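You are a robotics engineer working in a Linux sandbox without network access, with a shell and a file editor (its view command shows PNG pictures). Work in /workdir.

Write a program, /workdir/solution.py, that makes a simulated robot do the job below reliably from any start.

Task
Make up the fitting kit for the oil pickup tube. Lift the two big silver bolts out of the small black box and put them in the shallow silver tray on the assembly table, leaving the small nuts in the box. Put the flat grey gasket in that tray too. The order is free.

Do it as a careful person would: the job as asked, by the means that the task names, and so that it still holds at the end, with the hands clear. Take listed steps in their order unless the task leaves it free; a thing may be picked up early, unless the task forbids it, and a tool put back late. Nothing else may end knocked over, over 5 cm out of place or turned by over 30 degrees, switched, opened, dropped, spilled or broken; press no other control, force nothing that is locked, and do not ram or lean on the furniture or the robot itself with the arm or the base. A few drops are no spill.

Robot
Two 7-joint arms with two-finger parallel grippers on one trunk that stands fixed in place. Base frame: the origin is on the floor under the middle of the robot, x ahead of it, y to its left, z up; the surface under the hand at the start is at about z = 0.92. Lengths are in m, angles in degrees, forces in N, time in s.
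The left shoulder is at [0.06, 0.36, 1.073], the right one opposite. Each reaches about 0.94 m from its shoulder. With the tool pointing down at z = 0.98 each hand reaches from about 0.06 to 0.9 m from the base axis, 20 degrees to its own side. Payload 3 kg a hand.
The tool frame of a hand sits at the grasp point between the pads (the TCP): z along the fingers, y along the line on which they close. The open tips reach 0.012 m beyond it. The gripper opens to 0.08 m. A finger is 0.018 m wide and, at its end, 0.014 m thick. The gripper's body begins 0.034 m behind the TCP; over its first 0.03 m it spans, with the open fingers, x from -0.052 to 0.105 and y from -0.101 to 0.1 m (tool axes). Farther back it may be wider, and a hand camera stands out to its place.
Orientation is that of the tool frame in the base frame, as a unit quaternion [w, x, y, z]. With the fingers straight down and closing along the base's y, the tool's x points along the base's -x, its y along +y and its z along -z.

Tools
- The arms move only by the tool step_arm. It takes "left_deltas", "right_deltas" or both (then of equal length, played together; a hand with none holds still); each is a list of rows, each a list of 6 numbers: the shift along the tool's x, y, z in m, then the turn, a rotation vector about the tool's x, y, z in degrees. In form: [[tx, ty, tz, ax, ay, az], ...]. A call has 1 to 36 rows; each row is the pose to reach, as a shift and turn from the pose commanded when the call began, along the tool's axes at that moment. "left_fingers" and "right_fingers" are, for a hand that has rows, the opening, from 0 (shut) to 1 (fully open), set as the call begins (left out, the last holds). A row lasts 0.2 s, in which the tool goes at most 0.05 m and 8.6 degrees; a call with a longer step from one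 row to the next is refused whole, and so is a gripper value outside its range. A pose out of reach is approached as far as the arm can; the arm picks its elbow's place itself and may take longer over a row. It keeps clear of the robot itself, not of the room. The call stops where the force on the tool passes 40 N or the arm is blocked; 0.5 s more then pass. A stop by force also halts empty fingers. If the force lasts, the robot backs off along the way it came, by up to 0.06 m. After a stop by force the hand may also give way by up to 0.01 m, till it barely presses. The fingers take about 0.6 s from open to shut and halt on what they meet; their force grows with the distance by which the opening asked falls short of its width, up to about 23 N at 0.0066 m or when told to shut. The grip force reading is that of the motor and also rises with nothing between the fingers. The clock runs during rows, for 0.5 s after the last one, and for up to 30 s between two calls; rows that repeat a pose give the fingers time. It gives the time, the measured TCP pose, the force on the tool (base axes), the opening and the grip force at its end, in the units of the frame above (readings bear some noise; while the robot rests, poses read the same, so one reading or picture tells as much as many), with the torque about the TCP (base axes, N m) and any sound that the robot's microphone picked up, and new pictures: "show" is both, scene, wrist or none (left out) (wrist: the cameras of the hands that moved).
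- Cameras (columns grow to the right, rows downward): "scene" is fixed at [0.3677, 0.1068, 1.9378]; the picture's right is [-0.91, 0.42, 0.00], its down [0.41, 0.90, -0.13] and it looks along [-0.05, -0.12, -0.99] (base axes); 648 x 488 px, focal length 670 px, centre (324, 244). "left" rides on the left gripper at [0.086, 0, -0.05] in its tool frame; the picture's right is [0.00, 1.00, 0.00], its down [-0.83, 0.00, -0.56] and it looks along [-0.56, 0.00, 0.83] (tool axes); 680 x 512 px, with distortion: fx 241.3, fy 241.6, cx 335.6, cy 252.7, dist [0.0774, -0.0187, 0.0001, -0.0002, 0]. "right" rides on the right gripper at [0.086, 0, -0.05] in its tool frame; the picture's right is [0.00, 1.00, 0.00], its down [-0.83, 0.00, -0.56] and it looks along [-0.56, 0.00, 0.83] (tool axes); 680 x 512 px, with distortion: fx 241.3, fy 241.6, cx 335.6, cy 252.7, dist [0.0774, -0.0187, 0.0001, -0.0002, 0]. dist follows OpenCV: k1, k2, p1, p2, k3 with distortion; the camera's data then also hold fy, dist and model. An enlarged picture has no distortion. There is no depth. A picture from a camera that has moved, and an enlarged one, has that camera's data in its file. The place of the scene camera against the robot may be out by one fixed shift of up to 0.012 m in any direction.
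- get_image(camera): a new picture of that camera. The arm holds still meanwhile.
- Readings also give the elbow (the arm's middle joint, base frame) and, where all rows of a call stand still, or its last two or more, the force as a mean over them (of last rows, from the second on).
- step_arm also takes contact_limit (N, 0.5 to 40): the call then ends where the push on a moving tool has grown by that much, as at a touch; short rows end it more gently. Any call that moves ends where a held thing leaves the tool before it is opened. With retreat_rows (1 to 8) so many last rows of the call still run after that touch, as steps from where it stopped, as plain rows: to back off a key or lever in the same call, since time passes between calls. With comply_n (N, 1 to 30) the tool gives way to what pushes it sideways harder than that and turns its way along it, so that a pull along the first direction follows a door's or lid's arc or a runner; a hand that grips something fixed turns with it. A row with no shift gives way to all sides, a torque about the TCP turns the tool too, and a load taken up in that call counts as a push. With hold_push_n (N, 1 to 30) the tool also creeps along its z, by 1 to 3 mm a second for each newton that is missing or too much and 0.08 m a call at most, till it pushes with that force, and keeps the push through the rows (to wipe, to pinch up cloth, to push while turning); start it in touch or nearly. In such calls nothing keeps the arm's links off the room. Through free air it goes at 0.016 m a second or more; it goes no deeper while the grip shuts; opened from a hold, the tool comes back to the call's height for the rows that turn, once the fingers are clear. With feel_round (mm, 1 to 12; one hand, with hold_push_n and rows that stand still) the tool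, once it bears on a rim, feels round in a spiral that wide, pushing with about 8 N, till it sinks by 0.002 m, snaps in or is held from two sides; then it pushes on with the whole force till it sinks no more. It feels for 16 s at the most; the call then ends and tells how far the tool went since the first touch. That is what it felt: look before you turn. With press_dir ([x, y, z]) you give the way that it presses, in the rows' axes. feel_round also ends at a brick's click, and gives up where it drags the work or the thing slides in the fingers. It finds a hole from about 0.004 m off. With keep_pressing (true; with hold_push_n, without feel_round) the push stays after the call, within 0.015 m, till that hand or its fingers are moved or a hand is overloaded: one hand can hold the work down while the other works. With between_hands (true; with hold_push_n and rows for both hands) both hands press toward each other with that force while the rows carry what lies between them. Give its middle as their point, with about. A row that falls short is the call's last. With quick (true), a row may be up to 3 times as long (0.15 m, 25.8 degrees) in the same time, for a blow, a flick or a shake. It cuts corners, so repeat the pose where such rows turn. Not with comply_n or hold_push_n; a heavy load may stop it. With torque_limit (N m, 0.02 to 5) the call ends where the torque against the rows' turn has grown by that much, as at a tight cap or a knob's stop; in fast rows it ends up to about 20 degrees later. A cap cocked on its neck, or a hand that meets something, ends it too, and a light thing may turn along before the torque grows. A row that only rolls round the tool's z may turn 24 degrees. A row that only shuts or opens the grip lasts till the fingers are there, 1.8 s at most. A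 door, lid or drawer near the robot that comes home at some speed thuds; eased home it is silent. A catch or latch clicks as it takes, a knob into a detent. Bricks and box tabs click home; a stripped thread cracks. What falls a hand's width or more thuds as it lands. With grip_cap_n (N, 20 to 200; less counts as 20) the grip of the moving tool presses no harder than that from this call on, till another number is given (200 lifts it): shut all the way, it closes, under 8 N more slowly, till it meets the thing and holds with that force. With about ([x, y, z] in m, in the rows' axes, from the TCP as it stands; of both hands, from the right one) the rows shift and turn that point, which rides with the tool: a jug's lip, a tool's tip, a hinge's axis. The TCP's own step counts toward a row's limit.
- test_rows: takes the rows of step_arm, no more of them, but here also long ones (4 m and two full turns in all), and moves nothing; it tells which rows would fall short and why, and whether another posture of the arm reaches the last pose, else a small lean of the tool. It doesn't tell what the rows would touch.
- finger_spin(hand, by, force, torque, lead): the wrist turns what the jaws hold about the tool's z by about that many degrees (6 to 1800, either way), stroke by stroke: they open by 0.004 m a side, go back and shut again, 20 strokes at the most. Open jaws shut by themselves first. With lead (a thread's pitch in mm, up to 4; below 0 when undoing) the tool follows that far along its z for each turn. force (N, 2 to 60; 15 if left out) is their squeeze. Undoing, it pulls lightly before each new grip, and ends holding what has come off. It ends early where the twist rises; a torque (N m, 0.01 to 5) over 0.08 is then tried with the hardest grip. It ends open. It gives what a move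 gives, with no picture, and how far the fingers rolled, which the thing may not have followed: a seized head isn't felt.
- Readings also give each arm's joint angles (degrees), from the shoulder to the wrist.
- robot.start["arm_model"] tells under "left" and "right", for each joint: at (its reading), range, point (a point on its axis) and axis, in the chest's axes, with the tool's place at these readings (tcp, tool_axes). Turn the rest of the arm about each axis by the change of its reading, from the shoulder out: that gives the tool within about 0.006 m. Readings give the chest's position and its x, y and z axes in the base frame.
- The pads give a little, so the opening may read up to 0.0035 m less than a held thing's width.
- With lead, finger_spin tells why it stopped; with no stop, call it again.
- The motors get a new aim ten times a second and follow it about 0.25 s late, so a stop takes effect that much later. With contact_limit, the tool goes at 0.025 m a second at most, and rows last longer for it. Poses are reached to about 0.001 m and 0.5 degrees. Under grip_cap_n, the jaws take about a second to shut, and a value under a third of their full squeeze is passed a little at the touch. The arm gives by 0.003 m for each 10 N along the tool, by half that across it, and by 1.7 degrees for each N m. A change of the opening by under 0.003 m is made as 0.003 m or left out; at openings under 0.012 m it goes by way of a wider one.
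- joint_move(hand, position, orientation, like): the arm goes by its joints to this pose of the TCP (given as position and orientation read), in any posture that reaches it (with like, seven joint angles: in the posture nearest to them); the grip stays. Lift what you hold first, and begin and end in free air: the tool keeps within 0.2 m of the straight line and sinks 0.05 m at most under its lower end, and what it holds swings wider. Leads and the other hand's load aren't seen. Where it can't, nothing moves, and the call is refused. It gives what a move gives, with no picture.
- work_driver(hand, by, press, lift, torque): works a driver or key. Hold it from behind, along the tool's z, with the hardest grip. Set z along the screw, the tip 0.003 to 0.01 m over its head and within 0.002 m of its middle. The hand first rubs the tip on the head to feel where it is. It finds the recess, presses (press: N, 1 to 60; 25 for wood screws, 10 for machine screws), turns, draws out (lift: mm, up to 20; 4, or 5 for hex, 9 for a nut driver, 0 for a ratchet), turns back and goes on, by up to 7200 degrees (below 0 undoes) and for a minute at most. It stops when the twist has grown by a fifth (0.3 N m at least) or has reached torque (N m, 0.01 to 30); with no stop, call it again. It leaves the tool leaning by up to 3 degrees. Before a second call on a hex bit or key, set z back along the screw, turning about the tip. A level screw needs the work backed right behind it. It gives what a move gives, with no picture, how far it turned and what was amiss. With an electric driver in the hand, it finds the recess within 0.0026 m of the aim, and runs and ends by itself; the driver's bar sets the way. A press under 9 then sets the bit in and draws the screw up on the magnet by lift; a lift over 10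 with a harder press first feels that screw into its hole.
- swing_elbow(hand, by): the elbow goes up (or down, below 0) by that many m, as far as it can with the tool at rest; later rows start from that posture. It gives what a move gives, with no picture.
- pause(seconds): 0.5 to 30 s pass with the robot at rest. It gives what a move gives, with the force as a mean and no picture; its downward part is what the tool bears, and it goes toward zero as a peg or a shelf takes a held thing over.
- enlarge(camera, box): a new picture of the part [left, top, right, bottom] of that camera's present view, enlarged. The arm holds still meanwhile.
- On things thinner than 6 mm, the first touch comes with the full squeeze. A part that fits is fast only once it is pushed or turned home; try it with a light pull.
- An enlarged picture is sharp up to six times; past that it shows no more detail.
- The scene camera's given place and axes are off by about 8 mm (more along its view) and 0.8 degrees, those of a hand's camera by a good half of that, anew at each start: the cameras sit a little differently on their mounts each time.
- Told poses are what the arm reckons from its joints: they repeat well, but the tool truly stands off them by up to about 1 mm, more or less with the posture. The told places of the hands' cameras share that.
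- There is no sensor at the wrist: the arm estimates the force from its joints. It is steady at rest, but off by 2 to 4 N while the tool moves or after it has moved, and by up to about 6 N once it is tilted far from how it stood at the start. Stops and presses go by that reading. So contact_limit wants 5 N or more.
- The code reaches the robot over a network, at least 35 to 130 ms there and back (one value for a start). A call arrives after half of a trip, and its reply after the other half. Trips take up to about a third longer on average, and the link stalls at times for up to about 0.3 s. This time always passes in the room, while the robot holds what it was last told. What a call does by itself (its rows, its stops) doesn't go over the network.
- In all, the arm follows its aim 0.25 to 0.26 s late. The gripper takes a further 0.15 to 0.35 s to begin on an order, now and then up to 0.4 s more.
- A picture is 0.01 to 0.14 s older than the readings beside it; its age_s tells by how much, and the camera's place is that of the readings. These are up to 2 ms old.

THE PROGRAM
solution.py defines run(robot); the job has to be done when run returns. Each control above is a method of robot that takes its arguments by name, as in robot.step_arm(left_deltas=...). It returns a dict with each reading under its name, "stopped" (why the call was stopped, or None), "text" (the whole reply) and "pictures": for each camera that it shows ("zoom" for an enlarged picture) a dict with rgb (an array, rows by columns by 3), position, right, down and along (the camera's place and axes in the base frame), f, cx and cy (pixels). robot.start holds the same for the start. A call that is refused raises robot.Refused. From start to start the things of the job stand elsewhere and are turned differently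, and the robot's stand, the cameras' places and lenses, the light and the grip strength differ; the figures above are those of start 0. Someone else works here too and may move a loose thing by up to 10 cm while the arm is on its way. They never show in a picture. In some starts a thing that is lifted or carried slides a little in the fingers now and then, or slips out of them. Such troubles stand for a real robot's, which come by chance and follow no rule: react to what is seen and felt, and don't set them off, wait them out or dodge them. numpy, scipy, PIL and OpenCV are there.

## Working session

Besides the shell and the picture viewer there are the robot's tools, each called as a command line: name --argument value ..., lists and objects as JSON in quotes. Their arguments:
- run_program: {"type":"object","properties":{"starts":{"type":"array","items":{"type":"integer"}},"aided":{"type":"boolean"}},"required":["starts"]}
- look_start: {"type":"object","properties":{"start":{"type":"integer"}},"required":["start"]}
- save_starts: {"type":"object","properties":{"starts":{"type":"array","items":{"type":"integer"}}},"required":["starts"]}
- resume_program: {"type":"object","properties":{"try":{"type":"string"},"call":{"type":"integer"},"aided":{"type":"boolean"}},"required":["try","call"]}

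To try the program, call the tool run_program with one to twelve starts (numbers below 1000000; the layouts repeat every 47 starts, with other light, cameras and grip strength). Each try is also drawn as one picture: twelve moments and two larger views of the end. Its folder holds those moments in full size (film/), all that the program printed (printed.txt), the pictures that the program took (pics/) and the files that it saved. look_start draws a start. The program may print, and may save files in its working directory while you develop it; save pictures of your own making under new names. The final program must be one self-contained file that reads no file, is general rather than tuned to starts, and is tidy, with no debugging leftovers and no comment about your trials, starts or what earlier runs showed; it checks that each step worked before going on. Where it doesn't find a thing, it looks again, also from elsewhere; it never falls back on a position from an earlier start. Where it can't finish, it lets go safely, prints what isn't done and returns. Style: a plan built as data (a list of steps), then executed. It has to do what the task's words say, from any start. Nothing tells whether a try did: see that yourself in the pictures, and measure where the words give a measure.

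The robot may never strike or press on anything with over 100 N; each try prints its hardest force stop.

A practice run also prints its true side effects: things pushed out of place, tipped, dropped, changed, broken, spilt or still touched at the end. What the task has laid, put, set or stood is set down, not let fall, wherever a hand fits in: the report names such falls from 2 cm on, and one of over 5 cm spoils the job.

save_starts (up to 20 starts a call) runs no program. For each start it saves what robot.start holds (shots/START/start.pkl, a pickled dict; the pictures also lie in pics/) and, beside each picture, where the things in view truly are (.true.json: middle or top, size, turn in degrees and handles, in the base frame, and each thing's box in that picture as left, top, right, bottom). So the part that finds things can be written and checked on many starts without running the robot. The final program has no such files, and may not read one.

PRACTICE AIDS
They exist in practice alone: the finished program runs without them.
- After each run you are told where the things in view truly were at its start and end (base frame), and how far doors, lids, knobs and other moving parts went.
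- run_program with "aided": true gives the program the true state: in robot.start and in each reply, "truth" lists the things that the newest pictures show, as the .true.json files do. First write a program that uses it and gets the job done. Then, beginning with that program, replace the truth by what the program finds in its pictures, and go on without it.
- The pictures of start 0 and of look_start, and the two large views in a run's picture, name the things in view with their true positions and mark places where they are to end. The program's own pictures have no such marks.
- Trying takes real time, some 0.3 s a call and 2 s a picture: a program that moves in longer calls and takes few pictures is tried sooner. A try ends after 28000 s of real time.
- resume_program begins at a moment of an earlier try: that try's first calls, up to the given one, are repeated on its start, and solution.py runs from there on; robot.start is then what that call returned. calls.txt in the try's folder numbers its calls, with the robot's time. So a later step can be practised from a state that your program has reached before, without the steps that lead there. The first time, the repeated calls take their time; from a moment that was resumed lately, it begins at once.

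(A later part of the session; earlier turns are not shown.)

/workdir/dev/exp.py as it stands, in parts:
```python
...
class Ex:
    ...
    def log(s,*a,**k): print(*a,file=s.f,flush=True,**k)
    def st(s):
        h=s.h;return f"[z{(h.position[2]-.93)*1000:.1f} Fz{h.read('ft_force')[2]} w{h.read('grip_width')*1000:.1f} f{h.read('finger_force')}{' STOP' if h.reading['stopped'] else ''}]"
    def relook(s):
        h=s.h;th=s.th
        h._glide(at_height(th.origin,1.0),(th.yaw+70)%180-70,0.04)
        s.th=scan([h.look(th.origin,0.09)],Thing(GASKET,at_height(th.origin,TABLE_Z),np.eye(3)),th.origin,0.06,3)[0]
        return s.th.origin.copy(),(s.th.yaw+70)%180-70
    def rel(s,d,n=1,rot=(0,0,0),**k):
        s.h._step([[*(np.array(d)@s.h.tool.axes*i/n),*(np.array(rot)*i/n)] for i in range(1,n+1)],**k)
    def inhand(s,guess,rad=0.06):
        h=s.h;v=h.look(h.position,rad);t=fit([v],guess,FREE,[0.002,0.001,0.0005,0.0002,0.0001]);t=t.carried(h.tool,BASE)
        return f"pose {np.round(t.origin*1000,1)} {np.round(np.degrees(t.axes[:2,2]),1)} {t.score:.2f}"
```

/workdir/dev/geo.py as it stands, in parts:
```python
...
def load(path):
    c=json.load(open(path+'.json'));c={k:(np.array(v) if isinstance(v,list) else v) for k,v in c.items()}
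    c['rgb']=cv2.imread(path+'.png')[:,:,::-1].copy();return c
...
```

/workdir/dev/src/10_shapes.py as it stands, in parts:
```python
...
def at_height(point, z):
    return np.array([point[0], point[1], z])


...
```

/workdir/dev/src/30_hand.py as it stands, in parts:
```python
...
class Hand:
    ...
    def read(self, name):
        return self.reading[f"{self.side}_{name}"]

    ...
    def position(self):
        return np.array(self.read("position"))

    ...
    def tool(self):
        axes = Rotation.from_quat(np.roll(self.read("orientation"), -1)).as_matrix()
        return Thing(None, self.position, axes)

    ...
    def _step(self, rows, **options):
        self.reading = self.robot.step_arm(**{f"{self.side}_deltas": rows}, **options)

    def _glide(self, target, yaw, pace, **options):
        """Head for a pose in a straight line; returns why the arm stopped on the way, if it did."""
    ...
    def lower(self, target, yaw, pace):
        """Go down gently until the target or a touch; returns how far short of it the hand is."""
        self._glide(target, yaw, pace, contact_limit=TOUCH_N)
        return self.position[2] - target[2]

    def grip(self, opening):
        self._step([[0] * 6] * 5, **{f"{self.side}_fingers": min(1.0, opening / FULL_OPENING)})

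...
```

```bash
cd /workdir; cat dev/src/40_job.py; cat dev/exp.py dev/devlog.py; cat solution.py | tail -80
```

```text
# ---------------------------------------------------------------- the job

SHAPES = {"box": BOX, "tray": TRAY, "gasket": GASKET, "first bolt": BOLT, "second bolt": BOLT}
KIT = ("gasket", "first bolt", "second bolt")
BASE = Thing(None, np.zeros(3), np.eye(3))
AREA_MIDDLE, AREA_HALF = np.array([0.55, 0.0, TABLE_Z]), np.array([0.35, 0.42])


@dataclass
class Stance:
    """Where a hand is to be for taking or leaving a thing."""
    position: np.ndarray
    yaw: float
    opening: float
    merit: float


class Job:
    def __init__(self, robot):
        self.robot = robot
        self.hands = [Hand(robot, "right"), Hand(robot, "left")]
        self.hand = self.hands[0]
        self.known = {}

    # ---- hands

    def use_hand(self, *points):
        """Work with a hand that reaches these points well, and park the other."""
        def ease(hand):
            spare = min(hand.spare_reach(at_height(p, TRAVEL_Z)) for p in points)
            return min(spare, 0.04) + 0.005 * (hand is self.hand)

        self.hand = max(self.hands, key=ease)
        for hand in self.hands:
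            if hand is not self.hand:
                hand.park()
        return self.hand

    def get_ready(self):
        for hand in self.hands:
            if hand.mount_error is None:
                hand.calibrate()

    def clear_hands(self):
        for hand in self.hands:
            hand.park()

    # ---- finding things

    def bin_at(self, point):
        bins = [thing for thing in self.known.values() if isinstance(thing.shape, Bin)]
        return next((thing for thing in bins if thing.holds(point)), None)

    def ground(self, point):
        return FLOOR_Z if self.bin_at(point) else TABLE_Z

    def remember(self, name, thing):
        """Note where a thing is now; what lay in a bin has gone along with it."""
        old = self.known.get(name)
        if old and isinstance(old.shape, Bin):
            for part in KIT:
                if part in self.known and old.holds(self.known[part].origin):
                    self.known[part] = self.known[part].carried(old, thing)
        self.known[name] = thing

    def look_down(self, centre, radius, height, sideways=0.0):
        """Bring a hand's camera over a place and take a view of it."""
        hand = self.use_hand(centre)
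        yaw = bearing(centre - hand.shoulder)
        behind = radius - 0.2 * height
        place = at_height(centre + heading(yaw) * (0.086 - behind) + heading(yaw + 90) * sideways,
                          TABLE_Z + height)
        while hand.spare_reach(place) < 0.015:
            place = place - 0.01 * heading(yaw)
        hand.travel(place, yaw)
        return hand.look(at_height(centre, TABLE_Z + 0.03), radius + 0.01)

    def candidates(self, name, views, centre, reach):
        """Where the pictures suggest that the named thing is, the likeliest first."""
        shape = SHAPES[name]
        found = []
        for height, tilt in shape.rests:
            level = TABLE_Z if isinstance(shape, Bin) else self.ground(centre)
            sample = Thing(shape, at_height(centre, level + height), turn("y", tilt))
            for thing in scan(views, sample, centre, reach, 6):
                if name in KIT:
                    thing.origin[2] = self.ground(thing.origin) + height
                    thing = fit(views, thing, LEVEL, [shape.grain / 2, shape.grain / 4])
                found.append(thing)
        rivals = [thing for other, thing in self.known.items()
                  if other != name and type(thing.shape) is type(shape)]
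        distinct = []
        for thing in sorted(found, key=lambda thing: -thing.score):
            if all(apart(thing.origin, rival.origin) > 0.6 * shape.radius
                   for rival in rivals + distinct):
                distinct.append(thing)
        return distinct

    def inspect(self, name, place):
        """Look closely at a place; returns the named thing if it is there."""
        shape = SHAPES[name]
        if shape is BOLT:
            holder = self.bin_at(place)
            place = holder.origin if holder else place
            views = [self.look_down(place, 0.075, 0.14, side) for side in (-0.035, 0.035)]
            reach = 0.075
        else:
            views = [self.look_down(place, shape.radius + 0.04, 0.17)]
            reach = 0.07
        return next((t for t in self.candidates(name, views, place, reach) if t.sure), None)

    def leads(self, name):
        """Places that are worth a close look, from ever wider searches."""
        def likeliest(view, centre, reach):
            return [thing.origin for thing in self.candidates(name, [view], centre, reach)[:2]]

        last = self.known[name].origin if name in self.known else None
        if last is not None:
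            yield last
        if SHAPES[name] is BOLT:
            yield self.find("box").origin
        if last is not None:
            if name in KIT:
                yield self.find("tray").origin
            yield from likeliest(self.look_down(last, 0.2, 0.25), last, 0.16)
        self.clear_hands()
        scene = View(self.robot.get_image(camera="scene")["pictures"]["scene"])
        yield from likeliest(scene, AREA_MIDDLE, AREA_HALF)
        for x, y in itertools.product((-0.4, 0.4), (0, -0.6, 0.6)):
            centre = AREA_MIDDLE + [x * AREA_HALF[0], y * AREA_HALF[1], 0]
            yield from likeliest(self.look_down(centre, 0.2, 0.28), centre, 0.18)

    def find(self, name):
        for place in self.leads(name):
            thing = self.inspect(name, place)
            if thing:
                self.remember(name, thing)
                return thing
        raise Setback(f"the {name} is nowhere to be seen")

    def confirm(self, name, view):
        """Correct a thing's pose from a new view; false if it isn't where it was."""
        thing = fit([view], self.known[name], LEVEL, [0.0015, 0.0008, 0.0004, 0.0002], span=2)
        if thing.score > 0.8 * thing.shape.sure:
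            self.remember(name, thing)
            return True
        return False

    def in_tray(self, name):
        return self.known["tray"].holds(self.known[name].bulk(), slack=0.002)

    # ---- choosing where the hand goes

    def obstacles(self, name):
        return np.vstack([thing.bulk() for other, thing in self.known.items() if other != name])

    def grasp_stance(self, name, hand):
        """The grasp that keeps the hand clearest of everything else."""
        thing, obstacles = self.known[name], self.obstacles(name)
        low, high = hand.yaw_range(thing.origin)
        position = at_height(thing.origin, self.ground(thing.origin) + TIP)
        if thing.shape is BOLT and thing.upright:
            position[2] = thing.origin[2] + BOLT.tip_z - 0.005
            yaws = np.arange(low, high, 5)
        else:
            long_axis = thing.axes[:, 2 if thing.shape is BOLT else 0]
            yaws = np.arange(low + (bearing(long_axis) - low) % 180, high, 180)
            if self.known["box"].holds(thing.origin):
                position[2] = TABLE_Z + BOX.height - PALM + 0.001
        stances = []
        for yaw, play in itertools.product(yaws, (0.004, 0.005, 0.007)):
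            opening = thing.shape.width + 2 * play
            room = clearance(obstacles, position, pointing_down(yaw), opening)
            strain = abs(yaw - bearing(position - hand.shoulder))
            stances.append(Stance(position, yaw, opening,
                                  min(room, 0.008) + 0.8 * play - 1e-5 * strain))
        return max(stances, key=lambda stance: stance.merit)

    def drop_stance(self, name, hand):
        """A place in the tray with room for both the load and the opening fingers."""
        tray, obstacles, load = self.known["tray"], self.obstacles(name), hand.load.bulk()
        footprints = cKDTree(obstacles[:, :2])
        opening = hand.read("grip_width") + 0.01
        z = FLOOR_Z + max(load[:, 2].max(), TIP)
        stances = []
        for yaw in np.arange(*hand.yaw_range(tray.origin) + [5, -5], 10):
            axes = pointing_down(yaw)
            for u, v in itertools.product(np.linspace(-0.05, 0.05, 11), np.linspace(-0.024, 0.024, 7)):
                position = at_height(tray.to_base([u, v, 0]) - axes @ hand.load.origin, z)
                if hand.spare_reach(position + [0, 0, 0.06]) < 0:
                    continue
                room = min(clearance(obstacles, position, axes, opening), 0.012,
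                           footprints.query((position + load @ axes.T)[:, :2])[0].min())
                stances.append(Stance(position, yaw, opening,
                                      room - 0.05 * np.hypot(u, v) - 2e-5 * abs(yaw - hand.yaw)))
        return max(stances, key=lambda stance: stance.merit, default=None)

    # ---- moving things

    def take(self, name):
        thing = self.known[name]
        hand = self.use_hand(thing.origin, self.known["tray"].origin)
        stance = self.grasp_stance(name, hand)
        hover_z = TABLE_Z + BOX.height + TIP + 0.012
        hand.travel(at_height(stance.position, TRAVEL_Z), stance.yaw)
        hand.grip(stance.opening)
        hand.move(at_height(stance.position, hover_z), stance.yaw, pace=0.015)
        if not self.confirm(name, hand.look(thing.origin, thing.shape.radius + 0.025)):
            raise Setback(f"the {name} is no longer where it was")
        thing = self.known[name]
        target = at_height(thing.origin, stance.position[2])
        hand.move(at_height(target, hover_z - 0.004), stance.yaw, pace=0.004)
        short = hand.lower(target + [0, 0, 0.004 * (thing.shape is GASKET)], stance.yaw, 0.005)
        if short > 0.004:
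            raise Setback(f"the hand met something on its way down to the {name}")
        if thing.shape is GASKET:
            hand.lower(target - [0, 0, 0.004], stance.yaw, 0.0015)
        hand.grip(GASKET.width - 0.004 if thing.shape is GASKET else 0.0)
        if abs(hand.read("grip_width") - thing.shape.width) > 0.003 or hand.read("finger_force") < 3:
            hand.grip(stance.opening)
            raise Setback(f"the fingers didn't close on the {name}")
        hand.load = thing.carried(hand.tool, BASE)
        hand.load.origin[1] = 0.0

    def carry(self, name, target, yaw):
        """Take the load over a place, no higher than the rims on the way call for."""
        hand = self.hand
        hang = max(hand.load.bulk()[:, 2].max(), TIP) + 0.012
        low, high = TABLE_Z + TRAY.height + hang, TABLE_Z + BOX.height + hang
        way = np.linspace(hand.position, target, 30)
        tall = self.obstacles(name)
        tall = cKDTree(tall[tall[:, 2] > TABLE_Z + TRAY.height + 0.002, :2])
        blocked = np.nonzero(tall.query(way[:, :2])[0] < hand.load.shape.radius + 0.012)[0]
        if blocked.size:
            hand.rise(high)
            hand.move(at_height(way[min(blocked[-1] + 1, 29)], high), pace=0.025)
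        hand.rise(low)
        hand.move(at_height(target, high if 29 in blocked else low), yaw, pace=0.025)

    def leave(self, name):
        hand = self.hand
        stance = self.drop_stance(name, hand)
        self.carry(name, stance.position, stance.yaw)
        view = hand.look(self.known["tray"].origin, TRAY.radius + 0.04)
        if not self.confirm("tray", view):
            view = hand.look(self.known["tray"].origin, 0.3)
            self.remember("tray", self.candidates("tray", [view], self.known["tray"].origin, 0.13)[0])
        stance = self.drop_stance(name, hand)
        self.carry(name, stance.position, stance.yaw)
        self.set_down(name, stance)

    def set_down(self, name, stance):
        hand = self.hand
        if hand.lower(stance.position + [0, 0, 0.005], stance.yaw, 0.005) < 0.002:
            hand.lower(stance.position - [0, 0, 0.006], stance.yaw, 0.0015)
        hand.check_load()
        self.known[name], hand.load = hand.load.carried(BASE, hand.tool), None
        hand.grip(stance.opening)
        hand.rise(TRAVEL_Z)

    def deliver(self, name):
        """See that the named thing lies in the tray, and put it there if it doesn't."""
        self.find(name)
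        if self.in_tray(name):
            return
        self.take(name)
        load = self.hand.load
        try:
            self.leave(name)
        except Setback:
            self.known[name] = load.carried(BASE, self.hand.tool)
            raise
        self.find(name)
        if not self.in_tray(name):
            raise Setback(f"the {name} didn't end up in the tray")


PLAN = [
    ("calibrate the hand cameras", Job.get_ready, ()),
    ("find the box", Job.find, ("box",)),
    ("find the tray", Job.find, ("tray",)),
    ("put the gasket in the tray", Job.deliver, ("gasket",)),
    ("put the first bolt in the tray", Job.deliver, ("first bolt",)),
    ("put the second bolt in the tray", Job.deliver, ("second bolt",)),
    ("take the hands clear", Job.clear_hands, ()),
]


def run(robot):
    job = Job(robot)
    for title, action, arguments in PLAN:
        for _ in range(3):
            try:
                action(job, *arguments)
                break
            except Setback as setback:
                print(f"{title}: {setback}")
        else:
            print(f"Not done: {title}")
import sol
from sol import *
class Ex:
    def __init__(s,robot):
        s.f=open('log.txt','w');s.robot=robot
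        s.job=Job(robot);s.h=h=s.job.hand;h.calibrate();s.job.hands[1].park()
        g=[t for t in robot.start['truth'] if t['name']=='flange gasket'][0]
        s.th=Thing(GASKET,at_height(g['centre'],TABLE_Z),turn('z',g['yaw']))
    def log(s,*a,**k): print(*a,file=s.f,flush=True,**k)
    def st(s):
        h=s.h;return f"[z{(h.position[2]-.93)*1000:.1f} Fz{h.read('ft_force')[2]} w{h.read('grip_width')*1000:.1f} f{h.read('finger_force')}{' STOP' if h.reading['stopped'] else ''}]"
    def relook(s):
        h=s.h;th=s.th
        h._glide(at_height(th.origin,1.0),(th.yaw+70)%180-70,0.04)
        s.th=scan([h.look(th.origin,0.09)],Thing(GASKET,at_height(th.origin,TABLE_Z),np.eye(3)),th.origin,0.06,3)[0]
        return s.th.origin.copy(),(s.th.yaw+70)%180-70
    def rel(s,d,n=1,rot=(0,0,0),**k):
        s.h._step([[*(np.array(d)@s.h.tool.axes*i/n),*(np.array(rot)*i/n)] for i in range(1,n+1)],**k)
    def inhand(s,guess,rad=0.06):
        h=s.h;v=h.look(h.position,rad);t=fit([v],guess,FREE,[0.002,0.001,0.0005,0.0002,0.0001]);t=t.carried(h.tool,BASE)
        return f"pose {np.round(t.origin*1000,1)} {np.round(np.degrees(t.axes[:2,2]),1)} {t.score:.2f}"
"""Development-only wrapper: logs calls, pictures and truth."""
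import pickle,time,numpy as np,cv2,builtins
def brief(T):
    o=[]
    for t in T or []:
        n=t['name']
        if n=='flange gasket' or n=='parts tray' or (n=='flange bolt' and sorted(t['size'])[1]>0.02):
            n={'flange gasket':'G','flange bolt':'B'}.get(n) or ('T' if t['size'][0]>.15 else 'X')
            o.append(f"{n}{t['centre']}/{t['yaw']:.0f}/{t['tilt']}".replace(' ',''))
    return ' '.join(sorted(o))
def wrap(G,hook=None):
    run=G['run']
    def devrun(robot):
        f=open('log.txt','w');pics=[];ctx=['']
        def log(*a): print(*a,file=f,flush=True)
        G['print']=lambda *a:(log('PRINT',*a),builtins.print(*a))
        class R:
            start=robot.start;Refused=robot.Refused;n=0
            def __getattr__(s,name):
                def call(**kw):
                    r=getattr(robot,name)(**kw);R.n+=1
                    if name=='step_arm':
                        h='left' if 'left_deltas' in kw else 'right'
                        log(R.n,r['time_s'],h[0],len(kw[h+'_deltas']),'c'*('contact_limit' in kw),r[h+'_position'],'j7',r[h+'_joint angles'][6],'F',r[h+'_ft_force'],'w',r[h+'_grip_width'],r[h+'_finger_force'],r['stopped'] or '',*[l for l in r['text'].split('\n') if 'sound' in l or 'heard' in l])
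                    for c,p in r.get('pictures',{}).items():
                        log(R.n,'PIC',len(pics),kw.get('camera'),brief(r.get('truth')))
                        pics.append(dict(n=R.n,camera=kw.get('camera'),truth=r.get('truth'),ctx=ctx[0]));p['id']=len(pics)-1
                    return r
                return call
        V=G['View'];init=V.__init__
        def vinit(s,p,e=(0,0,0)):
            init(s,p,e);s.id=p.get('id')
            if s.id is not None:
                q=dict(p);q['rgb']=cv2.imencode('.png',p['rgb'])[1];pics[s.id].update(pic=q,err=e)
        V.__init__=vinit
        def desc(t): return f"{np.round(t.origin,4).tolist()}/{(t.yaw if t.upright else G['bearing'](t.axes[:,2])):.0f}/{np.degrees(np.arccos(min(1,t.axes[2,2]))):.0f}:{t.score:.2f}".replace(' ','')
        def show(v):
            if isinstance(v,G['Thing']): return desc(v)
            if isinstance(v,V): return f'pic{v.id}'
            if isinstance(v,G['Stance']): return f'{np.round(v.position,4)} yaw {v.yaw:.0f} open {v.opening:.3f} merit {v.merit:.4f}'
            if isinstance(v,(list,tuple)): return '['+' '.join(show(x) for x in v[:4])+']'
            if isinstance(v,np.ndarray): return str(np.round(v,4)) if v.size<4 else ''
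            if isinstance(v,G['Hand']): return v.side
            if isinstance(v,float): return f'{v:.3f}'
            return '' if isinstance(v,G['Job']) else str(v)
        def spy(owner,name):
            get=owner.get if isinstance(owner,dict) else lambda n:getattr(owner,n,None)
            fn=get(name)
            if fn is None: return
            def w(*a,**k):
                t=time.time();old=ctx[0];ctx[0]=name+' '+' '.join(x for x in a if isinstance(x,str))
                try: r=fn(*a,**k)
                finally: ctx[0]=old
                extra=desc(a[0].known[a[1]]) if name=='confirm' else ''
                log('   >',name,*[show(x) for x in a],'=',show(r),extra,f'({time.time()-t:.1f}s)');return r
            owner.__setitem__(name,w) if isinstance(owner,dict) else setattr(owner,name,w)
        for n in ('candidates','confirm','grasp_stance','drop_stance','inspect','watch_load','nuts','free_place','nudge_stance','settle','rest_stance'): spy(G['Job'],n)
        spy(G,'mount_error')
        if hook: hook(G,log)
        try: run(R())
        finally: pickle.dump(pics,open('pics.pkl','wb'))
    return devrun
import sys; sys.path.insert(0,'/workdir/dev')
from exp import *
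def run(robot):
    e=Ex(robot);h=e.h
    trials=[(0,0,0.001,[39.5,36.2]),(0,0,0.001,[40,36.8]),(0,0,0.001,[39,35]),(0,0,0.001,[39.5,36.2,33]),(0,0,0.006,[39.5,36.2]),(0,0,0.006,[39.5,36.2,33]),(0.012,0,0.001,[39.5,36.2]),(0.02,0,0.001,[39.5,36.2]),(0,0,0.001,'cap')]
    for dx,dyaw,push,asks in trials:
      e.log('==',dx,dyaw,push,asks)
      p,yaw=e.relook();p=p+heading(yaw)*dx;yaw+=dyaw
      for rep in range(3):
        h._glide(at_height(p,0.939),yaw,0.02,right_fingers=0.05/0.08)
        h.lower(at_height(p,0.928),yaw,0.002);e.log('t%.1f'%((h.position[2]-.93)*1000),end=' ')
        if push: e.rel([0,0,-push],2)
        if asks=='cap': h._step([[0]*6]*8,right_fingers=0,grip_cap_n=20);e.log(e.st(),end='')
        else:
          for a in asks: h.grip(a/1000);e.log(e.st(),end='')
        e.rel([0,0,push+0.004],5);e.log(' lift',e.st(),end='')
        if h.read('finger_force')>1: e.rel([0,0,0.001],10);e.log(' hold',e.st(),end='')
        e.log('')
        h.grip(0.05)
```

View /workdir/start0/pics/000_scene.png

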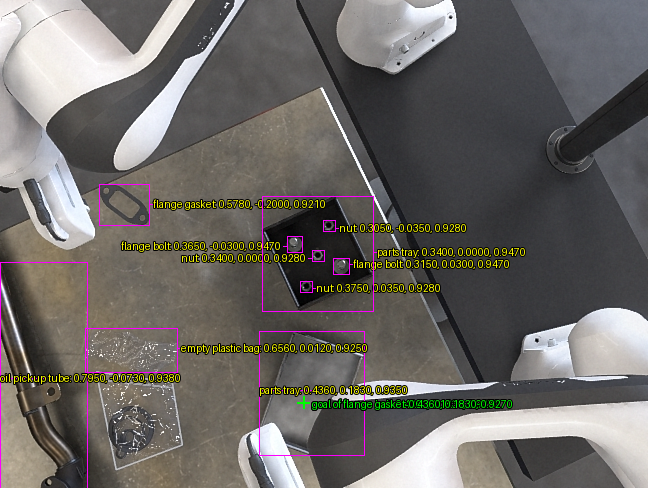

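```bash
cd /workdir; cat runs/008_start3/log.txt | cut -c1-260; ls runs/008_start3; cat shots/0/pics/*scene*.true.json | head -c 3500
```

```text
== 0 0 0.001 [39.5, 36.2]
t3.4 [z3.4 Fz4.3 w39.0 f0.1][z3.4 Fz4.3 w37.4 f3.7] lift [z6.9 Fz0.1 w36.0 f0.0 STOP]
t3.1 [z3.1 Fz4.2 w39.1 f0.1][z3.1 Fz4.2 w37.4 f3.7] lift [z7.7 Fz-0.3 w37.4 f3.8] hold [z8.6 Fz-0.8 w37.4 f3.5]
t3.3 [z3.3 Fz3.8 w39.4 f0.1][z3.3 Fz3.8 w37.4 f2.9] lift [z6.5 Fz-0.4 w36.4 f0.0 STOP]
== 0 0 0.001 [40, 36.8]
t3.2 [z3.2 Fz3.2 w40.4 f0.0][z4.7 Fz3.9 w27.1 f0.0 STOP] lift [z8.7 Fz-0.2 w37.2 f0.1]
t3.3 [z3.4 Fz4.1 w40.0 f0.0][z3.4 Fz4.1 w37.6 f1.6] lift [z7.2 Fz0.6 w36.4 f0.1]
t3.7 [z3.2 Fz5.2 w40.9 f1.0][z3.3 Fz5.2 w37.6 f2.2] lift [z7.4 Fz0.3 w36.9 f0.1]
== 0 0 0.001 [39, 35]
t3.4 [z3.3 Fz3.6 w38.9 f0.0][z3.3 Fz3.8 w37.2 f7.3] lift [z6.8 Fz-0.5 w34.9 f0.0 STOP]
t3.1 [z3.1 Fz3.7 w38.9 f0.2][z3.1 Fz3.6 w37.2 f7.1] lift [z6.2 Fz-0.9 w34.8 f0.1 STOP]
t3.4 [z3.4 Fz2.8 w38.9 f0.0][z3.4 Fz2.8 w37.2 f7.1] lift [z6.3 Fz-1.2 w34.8 f0.1 STOP]
== 0 0 0.001 [39.5, 36.2, 33]
t3.2 [z3.2 Fz2.7 w39.8 f0.1][z3.2 Fz2.1 w37.4 f3.7][z3.2 Fz2.1 w36.9 f13.3] lift [z5.1 Fz-1.3 w32.4 f0.0 STOP]
t3.3 [z3.3 Fz3.7 w39.3 f0.0][z3.3 Fz3.9 w37.4 f2.7][z3.3 Fz3.7 w36.9 f12.9] lift [z5.6 Fz-0.7 w32.4 f0.0 STOP]
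t3.3 [z3.3 Fz1.5 w47.4 f0.0 STOP][z3.4 Fz1.1 w37.4 f3.5][z3.9 Fz2.3 w36.7 f12.6] lift [z6.4 Fz0.9 w32.4 f0.0 STOP]
== 0 0 0.006 [39.5, 36.2]
t3.4 [z3.4 Fz12.8 w39.4 f0.1][z3.4 Fz12.2 w37.6 f2.8] lift [z7.0 Fz-0.2 w36.4 f0.0 STOP]
t3.2 [z3.3 Fz12.2 w39.6 f0.2][z3.3 Fz11.9 w37.4 f3.1] lift [z7.0 Fz-0.5 w36.2 f0.1 STOP]
t3.3 [z3.4 Fz12.0 w39.1 f0.1][z3.4 Fz0.8 w37.4 f3.5 STOP] lift [z13.6 Fz-2.3 w36.2 f0.1]
== 0 0 0.006 [39.5, 36.2, 33]
t3.3 [z3.4 Fz-0.5 w39.1 f0.0 STOP][z3.5 Fz0.0 w37.4 f3.4][z4.1 Fz1.2 w36.7 f12.5] lift [z8.0 Fz-1.4 w32.4 f0.1 STOP]
t3.5 [z3.5 Fz12.3 w39.3 f0.1][z3.5 Fz0.6 w37.5 f3.5 STOP][z3.9 Fz1.8 w36.7 f12.1] lift [z8.0 Fz-1.1 w32.4 f0.1 STOP]
t3.5 [z3.3 Fz0.9 w39.0 f0.0 STOP][z3.5 Fz0.5 w37.4 f3.8][z3.9 Fz1.6 w36.7 f13.2] lift [z7.8 Fz-1.0 w32.4 f0.0 STOP]
== 0.012 0 0.001 [39.5, 36.2]
t3.4 [z3.4 Fz2.5 w39.3 f0.1][z3.4 Fz2.5 w37.4 f3.3] lift [z6.3 Fz-1.3 w36.3 f0.1 STOP]
t3.4 [z3.4 Fz3.2 w39.3 f0.0][z3.4 Fz3.5 w37.4 f3.3] lift [z7.1 Fz-1.4 w36.3 f0.1 STOP]
t3.3 [z3.6 Fz1.4 w44.2 f0.0 STOP][z3.7 Fz2.0 w37.4 f3.1] lift [z6.2 Fz0.1 w36.3 f0.0 STOP]
== 0.02 0 0.001 [39.5, 36.2]
t3.4 [z3.3 Fz3.8 w39.1 f0.1][z3.3 Fz3.7 w37.4 f3.7] lift [z7.0 Fz-1.3 w36.2 f0.0 STOP]
t3.4 [z3.4 Fz1.9 w46.0 f0.8 STOP][z3.5 Fz0.8 w37.4 f3.5] lift [z5.9 Fz-0.4 w36.2 f0.1 STOP]
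t3.3 [z3.4 Fz0.7 w39.3 f0.4 STOP][z3.5 Fz0.4 w37.4 f3.3] lift [z6.9 Fz-0.8 w36.2 f0.0 STOP]
== 0 0 0.001 cap
t3.4 [z3.4 Fz3.5 w36.7 f19.6] lift [z5.4 Fz0.0 w26.8 f0.0 STOP]
t3.4 [z3.4 Fz4.0 w36.7 f18.5] lift [z6.6 Fz0.1 w36.7 f18.3] hold [z7.7 Fz0.0 w36.7 f17.9]
t3.1 [z10.9 Fz16.1 w20.6 f17.4] lift [z13.9 Fz11.0 w16.9 f15.8] hold [z13.9 Fz10.6 w16.9 f16.1]
calls.txt
film
film.png
log.txt
pics
printed.txt
solution.py
{"time_s": 0.0, "things": [{"name": "flange bolt", "centre": [0.365, -0.03, 0.947], "size": [0.024, 0.022, 0.046], "yaw": -90.0, "tilt": 0, "foot_top_z": [0.924, 0.969], "box": [287, 236, 302, 252]}, {"name": "parts tray", "centre": [0.436, 0.183, 0.935], "size": [0.16, 0.11, 0.03], "yaw": 46.0, "tilt": 0, "foot_top_z": [0.92, 0.95], "box": [259, 331, 364, 455]}, {"name": "flange bolt", "centre": [0.315, 0.03, 0.947], "size": [0.024, 0.022, 0.046], "yaw": -90.0, "tilt": 0, "foot_top_z": [0.924, 0.969], "box": [333, 258, 349, 274]}, {"name": "flange gasket", "centre": [0.578, -0.2, 0.921], "size": [0.093, 0.038, 0.002], "yaw": 119.0, "tilt": 0, "foot_top_z": [0.92, 0.922], "box": [99, 184, 149, 225]}, {"name": "nut", "centre": [0.305, -0.035, 0.928], "size": [0.018, 0.016, 0.008], "yaw": -90.0, "tilt": 0, "foot_top_z": [0.924, 0.932], "box": [323, 220, 335, 231]}, {"name": "nut", "centre": [0.375, 0.035, 0.928], "size": [0.018, 0.016, 0.008], "yaw": -90.0, "tilt": 0, "foot_top_z": [0.924, 0.932], "box": [300, 281, 312, 292]}, {"name": "nut", "centre": [0.34, 0.0, 0.928], "size": [0.018, 0.016, 0.008], "yaw": -90.0, "tilt": 0, "foot_top_z": [0.924, 0.932], "box": [312, 250, 324, 261]}, {"name": "empty plastic bag", "centre": [0.656, 0.012, 0.925], "corners": [[0.725, -0.006, 0.922], [0.611, 0.058, 0.938], [0.587, 0.03, 0.923], [0.696, -0.044, 0.92]], "top_z": 0.938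, "own_corners": [[0.611, 0.058, 0.938], [0.587, 0.03, 0.923], [0.696, -0.044, 0.92], [0.725, -0.006, 0.922]], "lies_open": 0.71, "box": [85, 328, 177, 372]}, {"name": "oil pickup tube", "centre": [0.795, -0.073, 0.938], "size": [0.57, 0.078, 0.077], "yaw": -90.0, "tilt": 0, "foot_top_z": [0.898, 0.979], "box": [0, 262, 87, 488]}, {"name": "parts tray", "centre": [0.34, 0.0, 0.947], "size": [0.13, 0.12, 0.055], "yaw": -90.0, "tilt": 0, "foot_top_z": [0.92, 0.975], "box": [262, 196, 373, 311]}, {"name": "sponge", "centre": [0.535, 0.5, 0.936], "corners": [[0.572, 0.461, 0.923], [0.557, 0.549, 0.923], [0.498, 0.539, 0.923], [0.513, 0.451, 0.937]], "top_z": 0.952}, {"name": "long flange bolt", "centre": [0.878, -0.149, 0.945], "size": [0.014, 0.014, 0.05], "yaw": -56.0, "tilt": 0, "foot_top_z": [0.92, 0.97]}, {"name": "long flange bolt", "centre": [0.879, -0.133, 0.945], "size": [0.014, 0.014, 0.05], "yaw": -67.0, "tilt": 0, "foot_top_z": [0.92, 0.97]}, {"name": "long flange bolt", "centre": [0.88, -0.117, 0.945], "size": [0.014, 0.014, 0.05], "yaw": -81.0, "tilt": 0, "foot_top_z": [0.92, 0.97]}, {"name": "long flange bolt", "centre": [0.879, -0.102, 0.945], "size": [0.014, 0.014, 0.05], "yaw": -76.0, "tilt": 0, "foot_top_z": [0.92, 0.97]}, {"name": "dead blow mallet", "centre": [0.734, 0.433, 0.951], "size": [0.322, 0.12, 0.062], "yaw": -89.0, "tilt": 0, "foot_top_z": [0.919, 0.982]}]}
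```

```bash
cd /workdir; grep -n "gasket" -A22 runs/003_start0/solution.py | head -70; head -c 2500 runs/003_start0/printed.txt; nproc
```

```text
45:    g=[t for t in T if t['name']=='flange gasket'][0]
46-    L,A=Arm(robot,'left'),Arm(robot,'right')
47-    L.move([0.35,0.55,1.25]); print(L.last['text']); print(L.last.keys())
48-    b=np.mean([t['centre'] for t in bolts],0)
49-    r=zoom(robot,'scene',b,0.1); print(r['text'],r.keys())
50-    zoom(robot,'scene',tray['centre'],0.11)
51-    tc=np.array(tray['centre']); ty=(tray['yaw']+90)%180-90; u=np.array([np.cos(np.radians(ty)),np.sin(np.radians(ty)),0])
52-    gy=(g['yaw']+90)%180-90; gc=np.array(g['centre']); gu=np.array([np.cos(np.radians(gy)),np.sin(np.radians(gy)),0])
53-    A.move(gc+gu*0.05+[0,0,0.10],down(gy),fingers=0.06)
54-    zoom(robot,'right',gc,0.065)
55-    A.move(gc+[0,0,0.04],down(gy))
56-    zoom(robot,'right',gc,0.065)
57-    A.move([*gc[:2],0.928],down(gy),contact_limit=6,step=0.004); print(A.last['text'])
58-    A.grip(0.06)
59-    A.grip(0.034)
60-    zoom(robot,'right',gc,0.055)
61-    A.move([*gc[:2],1.0],down(gy),step=0.015)
62-    zoom(robot,'right',A.pose()[0],0.055)
63-    A.move([*tc[:2],1.02],down(ty-90),step=0.03)
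64-    zoom(robot,'right',tc,0.11)
65-    A.move([*tc[:2],0.945],down(ty-90),step=0.02)
66-    A.move([*tc[:2],0.928],down(ty-90),contact_limit=6,step=0.004); print(A.last['text'])
67-    A.grip(0.048)
/workdir/runs/003_start0 ['.link', 'solution.py', 'printed.txt', 'pics'] True 3.13.15 (main, Aug  5 2026, 12:25:43) [GCC 15.3.0]
<class 'list'> [{'name': 'flange bolt', 'centre': [0.365, -0.03, 0.947], 'size': [0.024, 0.022, 0.046], 'yaw': -90.0, 'tilt': 0, 'foot_top_z': [0.924, 0.969]}, {'name': 'parts tray', 'centre': [0.436, 0.183, 0.935], 'size': [0.16, 0.11, 0.03], 'yaw': 46.0, 'tilt': 0, 'foot_top_z': [0.92, 0.95]}]
left [0.35 0.55 1.25] -> 2.2 [0.3492, 0.5505, 1.2497] [0.4, -0.2, 0.8] 0.0802 0.1 None
time_s: 2.2
left_position: [0.3492, 0.5505, 1.2497]
left_orientation: [0.001, 0.001, 1.0, -0.002]
left_ft_force: [0.4, -0.2, 0.8]
left_wrist_torque: [0.15, -0.08, -0.07]
left_grip_width: 0.0802
left_finger_force: 0.1
left_joint angles: [-5.7, -40.0, -18.5, 126.9, -11.5, 91.6, -20.5]
left_elbow: [-0.085, 0.3719, 1.3649]
right_position: [0.5699, -0.1848, 1.1958]
right_orientation: [0.0, 0.0, 1.0, 0.0]
right_ft_force: [1.0, -1.3, -1.0]
right_wrist_torque: [0.17, 0.12, 0.08]
right_grip_width: 0.0802
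right_finger_force: 0.2
right_joint angles: [13.7, -4.4, 5.1, 105.2, 0.4, 79.1, 18.7]
right_elbow: [0.114, -0.339, 1.394]
left joints allow a turn about the tool's z of: [250.0, -230.0]
chest position: [0.0, -0.0001, 1.073]
chest axes: [[1.0, 0.0, -0.0001], [0.0, 1.0, 0.0001], [0.0001, -0.0001, 1.0]]
dict_keys(['stopped', 'text', 'time_s', 'left_position', 'left_orientation', 'left_ft_force', 'left_wrist_torque', 'left_grip_width', 'left_finger_force', 'left_joint angles', 'left_elbow', 'right_position', 'right_orientation', 'right_ft_force', 'right_wrist_torque', 'right_grip_width', 'right_finger_force', 'right_joint angles', 'right_elbow', "left joints allow a turn about the tool's z of", 'chest position', 'chest axes', 'truth', 'pictures'])
scene [243, 191, 378, 325] {'position': array([0.3677, 0.1068, 1.9378]), 'right': array([-0.9091,  0.4166,  0.    ]), 'down': array([ 0.4131,  0.9013, -0.1302]), 'along': array([-0.0542, -0.1183, -0.9915]), 'f': 2441.4, 'cx': 373.2, 'cy': 193.0, 'age_s': 0.045, 'rgb': (488, 648, 3)}
3.64 times; it has an f, cx and cy of its own dict_keys(['stopped', 'text', '3.64 times; it has an f, cx and cy of its own', 'truth', 'pictures'])
scene [228, 324, 378, 474] {'position': array([0.3677, 0.1068, 1.9378]), 'right': array([-0.9091,  0.4166,  0.    ]), 'down': array([ 0.4131,  0.9013, -0.1302]), 'along': array([-0.0542, -0.1183, -0.9915]), 'f': 2181.0, 'cx': 392.3, 'cy': -260.3, 'age_s': 0.045, 'rgb': (488, 648, 3)}
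right [ 0.6022 -2
```

```bash
cd /workdir; cat runs/007_start2/log.txt | cut -c1-300 | head -30; cat runs/006_start0/log.txt | cut -c1-300 | head -30; python3 - <<'E'
import sys;sys.path.insert(0,'dev')
import json,glob
for s in range(37):
    T=json.load(open(glob.glob(f'shots/{s}/pics/*scene*.true.json')[0]))['things']
    for c in ('left','right'):
        T+=json.load(open(glob.glob(f'shots/{s}/pics/*{c}*.true.json')[0]))['things']
    g=[t for t in T if t['name']=='flange gasket']
    tr=[t for t in T if t['name']=='parts tray' and t['size'][0]>.15]
    b=[t for t in T if t['name']=='parts tray' and t['size'][0]<.15]
    f=lambda l:(f"{l[0]['centre'][0]:.2f},{l[0]['centre'][1]:.2f}/{l[0]['yaw']:.0f}" if l else '-')
    print(s,'G',f(g),'T',f(tr),'B',f(b),end=' | ' if s%2==0 else '\n')
E
```

```text
== 6 0.001 0.034 0.74 touch 0.9332
grip z 0.9332 Fz 1.3 w 0.0369 f 11.2 
carried z 0.9603 Fz -1.7 w 0.0369 f 10.9 
in hand [-0.0063 -0.0005  0.0129] [ 6.3 -0.3] 0.73
== 10 0.001 0.034 0.76 touch 0.9334
grip z 0.9335 Fz 2.3 w 0.0369 f 11.2 
carried z 0.9568 Fz -0.6 w 0.033 f 0.1 g left the tool;
== 10 0 0.034 0.74 touch 0.9337
grip z 0.9349 Fz 2.6 w 0.034 f 0.0 
carried z 0.9599 Fz 0.2 w 0.034 f 0.1 
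== pos 0 0.034 0.76
touch z 0.9326 Fz 0.2 w 0.0521 f 0.2 tilt [-0.1   0.06]  the force on the tool changed
grip z 0.9331 Fz -0.1 w 0.0369 f 8.5 tilt [-0.14  0.22] 
lift z 0.9383 Fz -2.0 w 0.0331 f 0.2 tilt [-0.14  0.22]  the held thing left the tool;
carried z 0.9604 Fz -1.9 w 0.0331 f 0.0 tilt [0.02 0.26] 
== pos 0.0015 0.034 0.76
touch z 0.9327 Fz -0.2 w 0.0521 f 0.0 tilt [0.06 0.1 ]  the force on the tool changed
press z 0.9327 Fz 4.3 w 0.0521 f 0.1 tilt [0. 0.] 
grip z 0.9324 Fz 4.5 w 0.0369 f 9.3 tilt [0. 0.] 
lift z 0.9389 Fz -2.5 w 0.0369 f 9.0 tilt [0. 0.] 
in hand [ 0.0007 -0.0005  0.011 ] [-1.3 -0.7] 0.45
carried z 0.9601 Fz -2.1 w 0.0369 f 9.0 tilt [-0.34 -0.33] 
== pos 0.003 0.034 0.74
touch z 0.9326 Fz 1.5 w 0.0521 f 0.1 tilt [0. 0.]  the force on the tool changed
press z 0.9326 Fz 6.9 w 0.0521 f 0.1 tilt [0. 0.] 
grip z 0.9327 Fz 0.3 w 0.0372 f 7.5 tilt [0. 0.]  the force on the tool passed 
lift z 0.9399 Fz -2.8 w 0.038 f 0.1 tilt [0.06 0.1 ] 
carried z 0.9603 Fz -1.4 w 0.038 f 0.2 tilt [0.06 0.1 ] 
== push 6 0.034 0.75
touch z 0.9325 Fz -1.3 w 0.0521 f 0.0 tilt [ 0.04 -0.16]  the force on the tool changed
grip z 0.9325 Fz 5.9 w 0.0369 f 9.0 tilt [0. 0.] 
lift z 0.935 Fz -2.7 w 0.0331 f 0.0 tilt [0. 0.]  the held thing left the tool;
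carried z 0.9603 Fz -0.1 w 0.0331 f 0.0 tilt [ 0.1  -0.06] 
== pos 0.002 0.0 0.8
touch z 0.9324 Fz 0.0 w 0.0521 f 0.1 tilt [0. 0.]  the force on the tool changed
press z 0.9324 Fz 3.4 w 0.0521 f 0.1 tilt [0. 0.] 
grip z 0.9339 Fz 5.8 w 0.0 f 18.5 tilt [-0.11  0.47] 
lift z 0.9362 Fz -1.5 w 0.0 f 18.5 tilt [-0.03 -0.26] 
in hand [-0.002  -0.0038  0.0174] [ 4.4 -2. ] 0.18
carried z 0.9604 Fz -1.8 w 0.0 f 18.6 tilt [0.28 0.23] 
0 G 0.58,-0.20/119 T 0.44,0.18/46 B 0.34,0.00/-90 | 1 G 0.67,-0.14/145 T 0.56,0.19/120 B 0.39,0.00/-90
2 G 0.58,-0.11/-5 T 0.45,0.18/-139 B 0.39,0.00/-90 | 3 G 0.59,-0.10/-10 T 0.54,0.20/-34 B 0.39,0.00/-90
4 G 0.78,-0.16/-151 T 0.54,0.18/-29 B 0.44,0.00/-90 | 5 G 0.68,-0.12/123 T 0.54,-0.06/-6 B 0.34,0.05/-90
6 G 0.70,-0.09/78 T 0.48,0.01/80 B 0.34,0.05/-90 | 7 G 0.54,-0.16/-23 T 0.56,0.00/-84 B 0.39,0.00/-90
8 G 0.77,-0.10/-76 T 0.54,-0.15/7 B 0.44,0.00/-90 | 9 G 0.68,-0.15/-129 T 0.54,-0.17/-118 B 0.34,0.00/-90
10 G 0.56,-0.19/74 T 0.58,0.01/-97 B 0.39,0.00/-90 | 11 G 0.60,-0.09/-82 T 0.61,0.03/0 B 0.44,0.05/-90
12 G 0.72,-0.15/139 T 0.55,0.12/-80 B 0.39,0.05/-90 | 13 G 0.75,-0.20/-58 T 0.59,-0.14/20 B 0.39,0.00/-90
14 G 0.73,-0.14/-23 T 0.58,-0.12/-108 B 0.39,0.05/-90 | 15 G 0.69,-0.15/154 T 0.51,0.24/-149 B -
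16 G 0.57,-0.13/-21 T 0.52,0.20/-95 B 0.34,0.05/-90 | 17 G 0.58,-0.19/11 T 0.60,0.13/176 B 0.44,-0.05/-90
18 G 0.70,-0.14/8 T 0.54,-0.18/164 B 0.39,0.00/-90 | 19 G 0.68,-0.24/-91 T 0.55,-0.17/51 B 0.34,-0.05/-90
20 G 0.64,-0.16/-76 T 0.56,-0.02/0 B 0.39,0.00/-90 | 21 G 0.77,-0.15/118 T 0.61,0.06/-77 B 0.44,0.00/-90
22 G 0.65,-0.14/39 T 0.51,0.19/47 B 0.34,0.00/-90 | 23 G 0.68,-0.04/155 T 0.42,0.24/180 B -
24 G 0.71,-0.20/-164 T 0.56,0.12/-157 B 0.39,0.00/-90 | 25 G 0.74,-0.21/-96 T 0.60,-0.15/-42 B 0.39,0.00/-90
26 G 0.81,-0.17/-114 T 0.64,-0.17/100 B 0.44,0.00/-90 | 27 G 0.63,-0.25/-94 T 0.46,-0.23/134 B 0.39,-0.05/-90
28 G 0.70,-0.20/-179 T 0.61,0.19/44 B 0.44,0.00/-90 | 29 G 0.65,-0.19/-13 T 0.61,0.11/-67 B 0.44,-0.05/-90
30 G 0.75,-0.18/-61 T 0.60,-0.12/-66 B 0.44,0.00/-90 | 31 G 0.66,0.01/-79 T 0.54,-0.14/-170 B 0.44,0.05/-90
32 G 0.69,-0.10/63 T 0.54,-0.03/-92 B 0.39,0.00/-90 | 33 G 0.72,-0.19/83 T 0.55,-0.11/-82 B 0.39,0.00/-90
34 G 0.74,-0.19/-77 T 0.61,-0.16/68 B 0.39,0.00/-90 | 35 G 0.56,-0.02/151 T 0.51,-0.20/3 B 0.39,0.00/-90
36 G 0.57,-0.24/122 T 0.56,0.13/116 B 0.39,-0.05/-90 | 
```

```bash
cd /workdir; cat > solution.py <<'E'
import sys,os; sys.path.insert(0,'/workdir/dev')
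from exp import *
def run(robot):
    K=int(os.getcwd().split('start')[-1])
    e=Ex(robot);h=e.h
    def down(p,yaw,op=0.05,push=0.001):
        h._glide(at_height(p,0.938),yaw,0.02,right_fingers=op/0.08)
        h.lower(at_height(p,0.928),yaw,0.002)
        if push: e.rel([0,0,-push],1)
    def held(): return h.read('finger_force')>1 and h.read('grip_width')>0.03
    if K==2:
        for ask in (35,35,36.3,30):
            p,yaw=e.relook();down(p,yaw);h.grip(ask/1000);e.log('==',ask,e.st(),e.inhand(e.th,0.05))
            for i in range(10):
                e.rel([0,0,0.0005],1);e.log(e.st(),e.inhand(e.th,0.05))
                if not held(): break
            h.grip(0.05)
        return
    lift=lambda:e.rel([0,0,0.008],4)
    def roll(a):
        return dict(pre=lambda:e.rel([0,0,0],2,rot=(a,0,0)))
    V={3:{'fast':dict(post=lambda:e.rel([0,0,0.015],1)),'faster':dict(post=lambda:h._step([[0,0,-0.04,0,0,0],[0,0,-0.008,0,0,0]])),'slow':dict(post=lambda:(e.rel([0,0,0.004],36),lift())),
          'roll+.7':roll(.7),'roll-.7':roll(-.7)},
       1:{'dragy':dict(post=lambda:(e.rel(h.tool.axes[:,1]*0.01,3),lift())),'dragx':dict(post=lambda:(e.rel(h.tool.axes[:,0]*0.01,3),lift())),
          'wait':dict(post=lambda:(e.rel([0,0,0],15),lift())),
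          'rollup':dict(post=lambda:(h._step([[0,0,0,i,0,0] for i in (1,2,3,4,5,6)],about=[0,0.033,0.0122]),lift())),
          'pitchup':dict(post=lambda:(h._step([[0,0,0,0,-i,0] for i in (1,2,3,4,5,6,7,8)],about=[0.009,0,0.0122]),lift()))},
       0:{'hover':dict(push=-0.0004),'yaw8':dict(dyaw=8),'yaw20':dict(dyaw=20,op=0.06,ask=0.034),'diag':dict(dyaw=28,op=0.066,ask=0.052),'base':{}},
       }[K]
    for name,v in V.items():
        e.log('\n==',name,end=' ');need=True
        for rep in range(7):
            if need or 'drag' in name or 'dyaw' in v: p,yaw=e.relook();need=False
            down(p,yaw+v.get('dyaw',0),v.get('op',0.046),v.get('push',0.0005))
            v.get('pre',lambda:0)()
            h.grip(v.get('ask',0.0345))
            if not held(): e.log('miss',e.st(),end=' ');need=True;h.grip(0.05);continue
            w=h.read('grip_width');z=h.position[2]
            v.get('post',lift)()
            ok=held()
            if ok: e.rel([0,0,0],8)
            e.log(f"z{(z-.93)*1000:.1f}w{w*1000:.1f}:{'HELD' if held() else 'late' if ok else 'no'}",end=' ')
            if held(): h.lower(at_height(p,0.93),yaw+v.get('dyaw',0),0.003)
            h.grip(v.get('op',0.046))
E
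```

```text
(no output)
```

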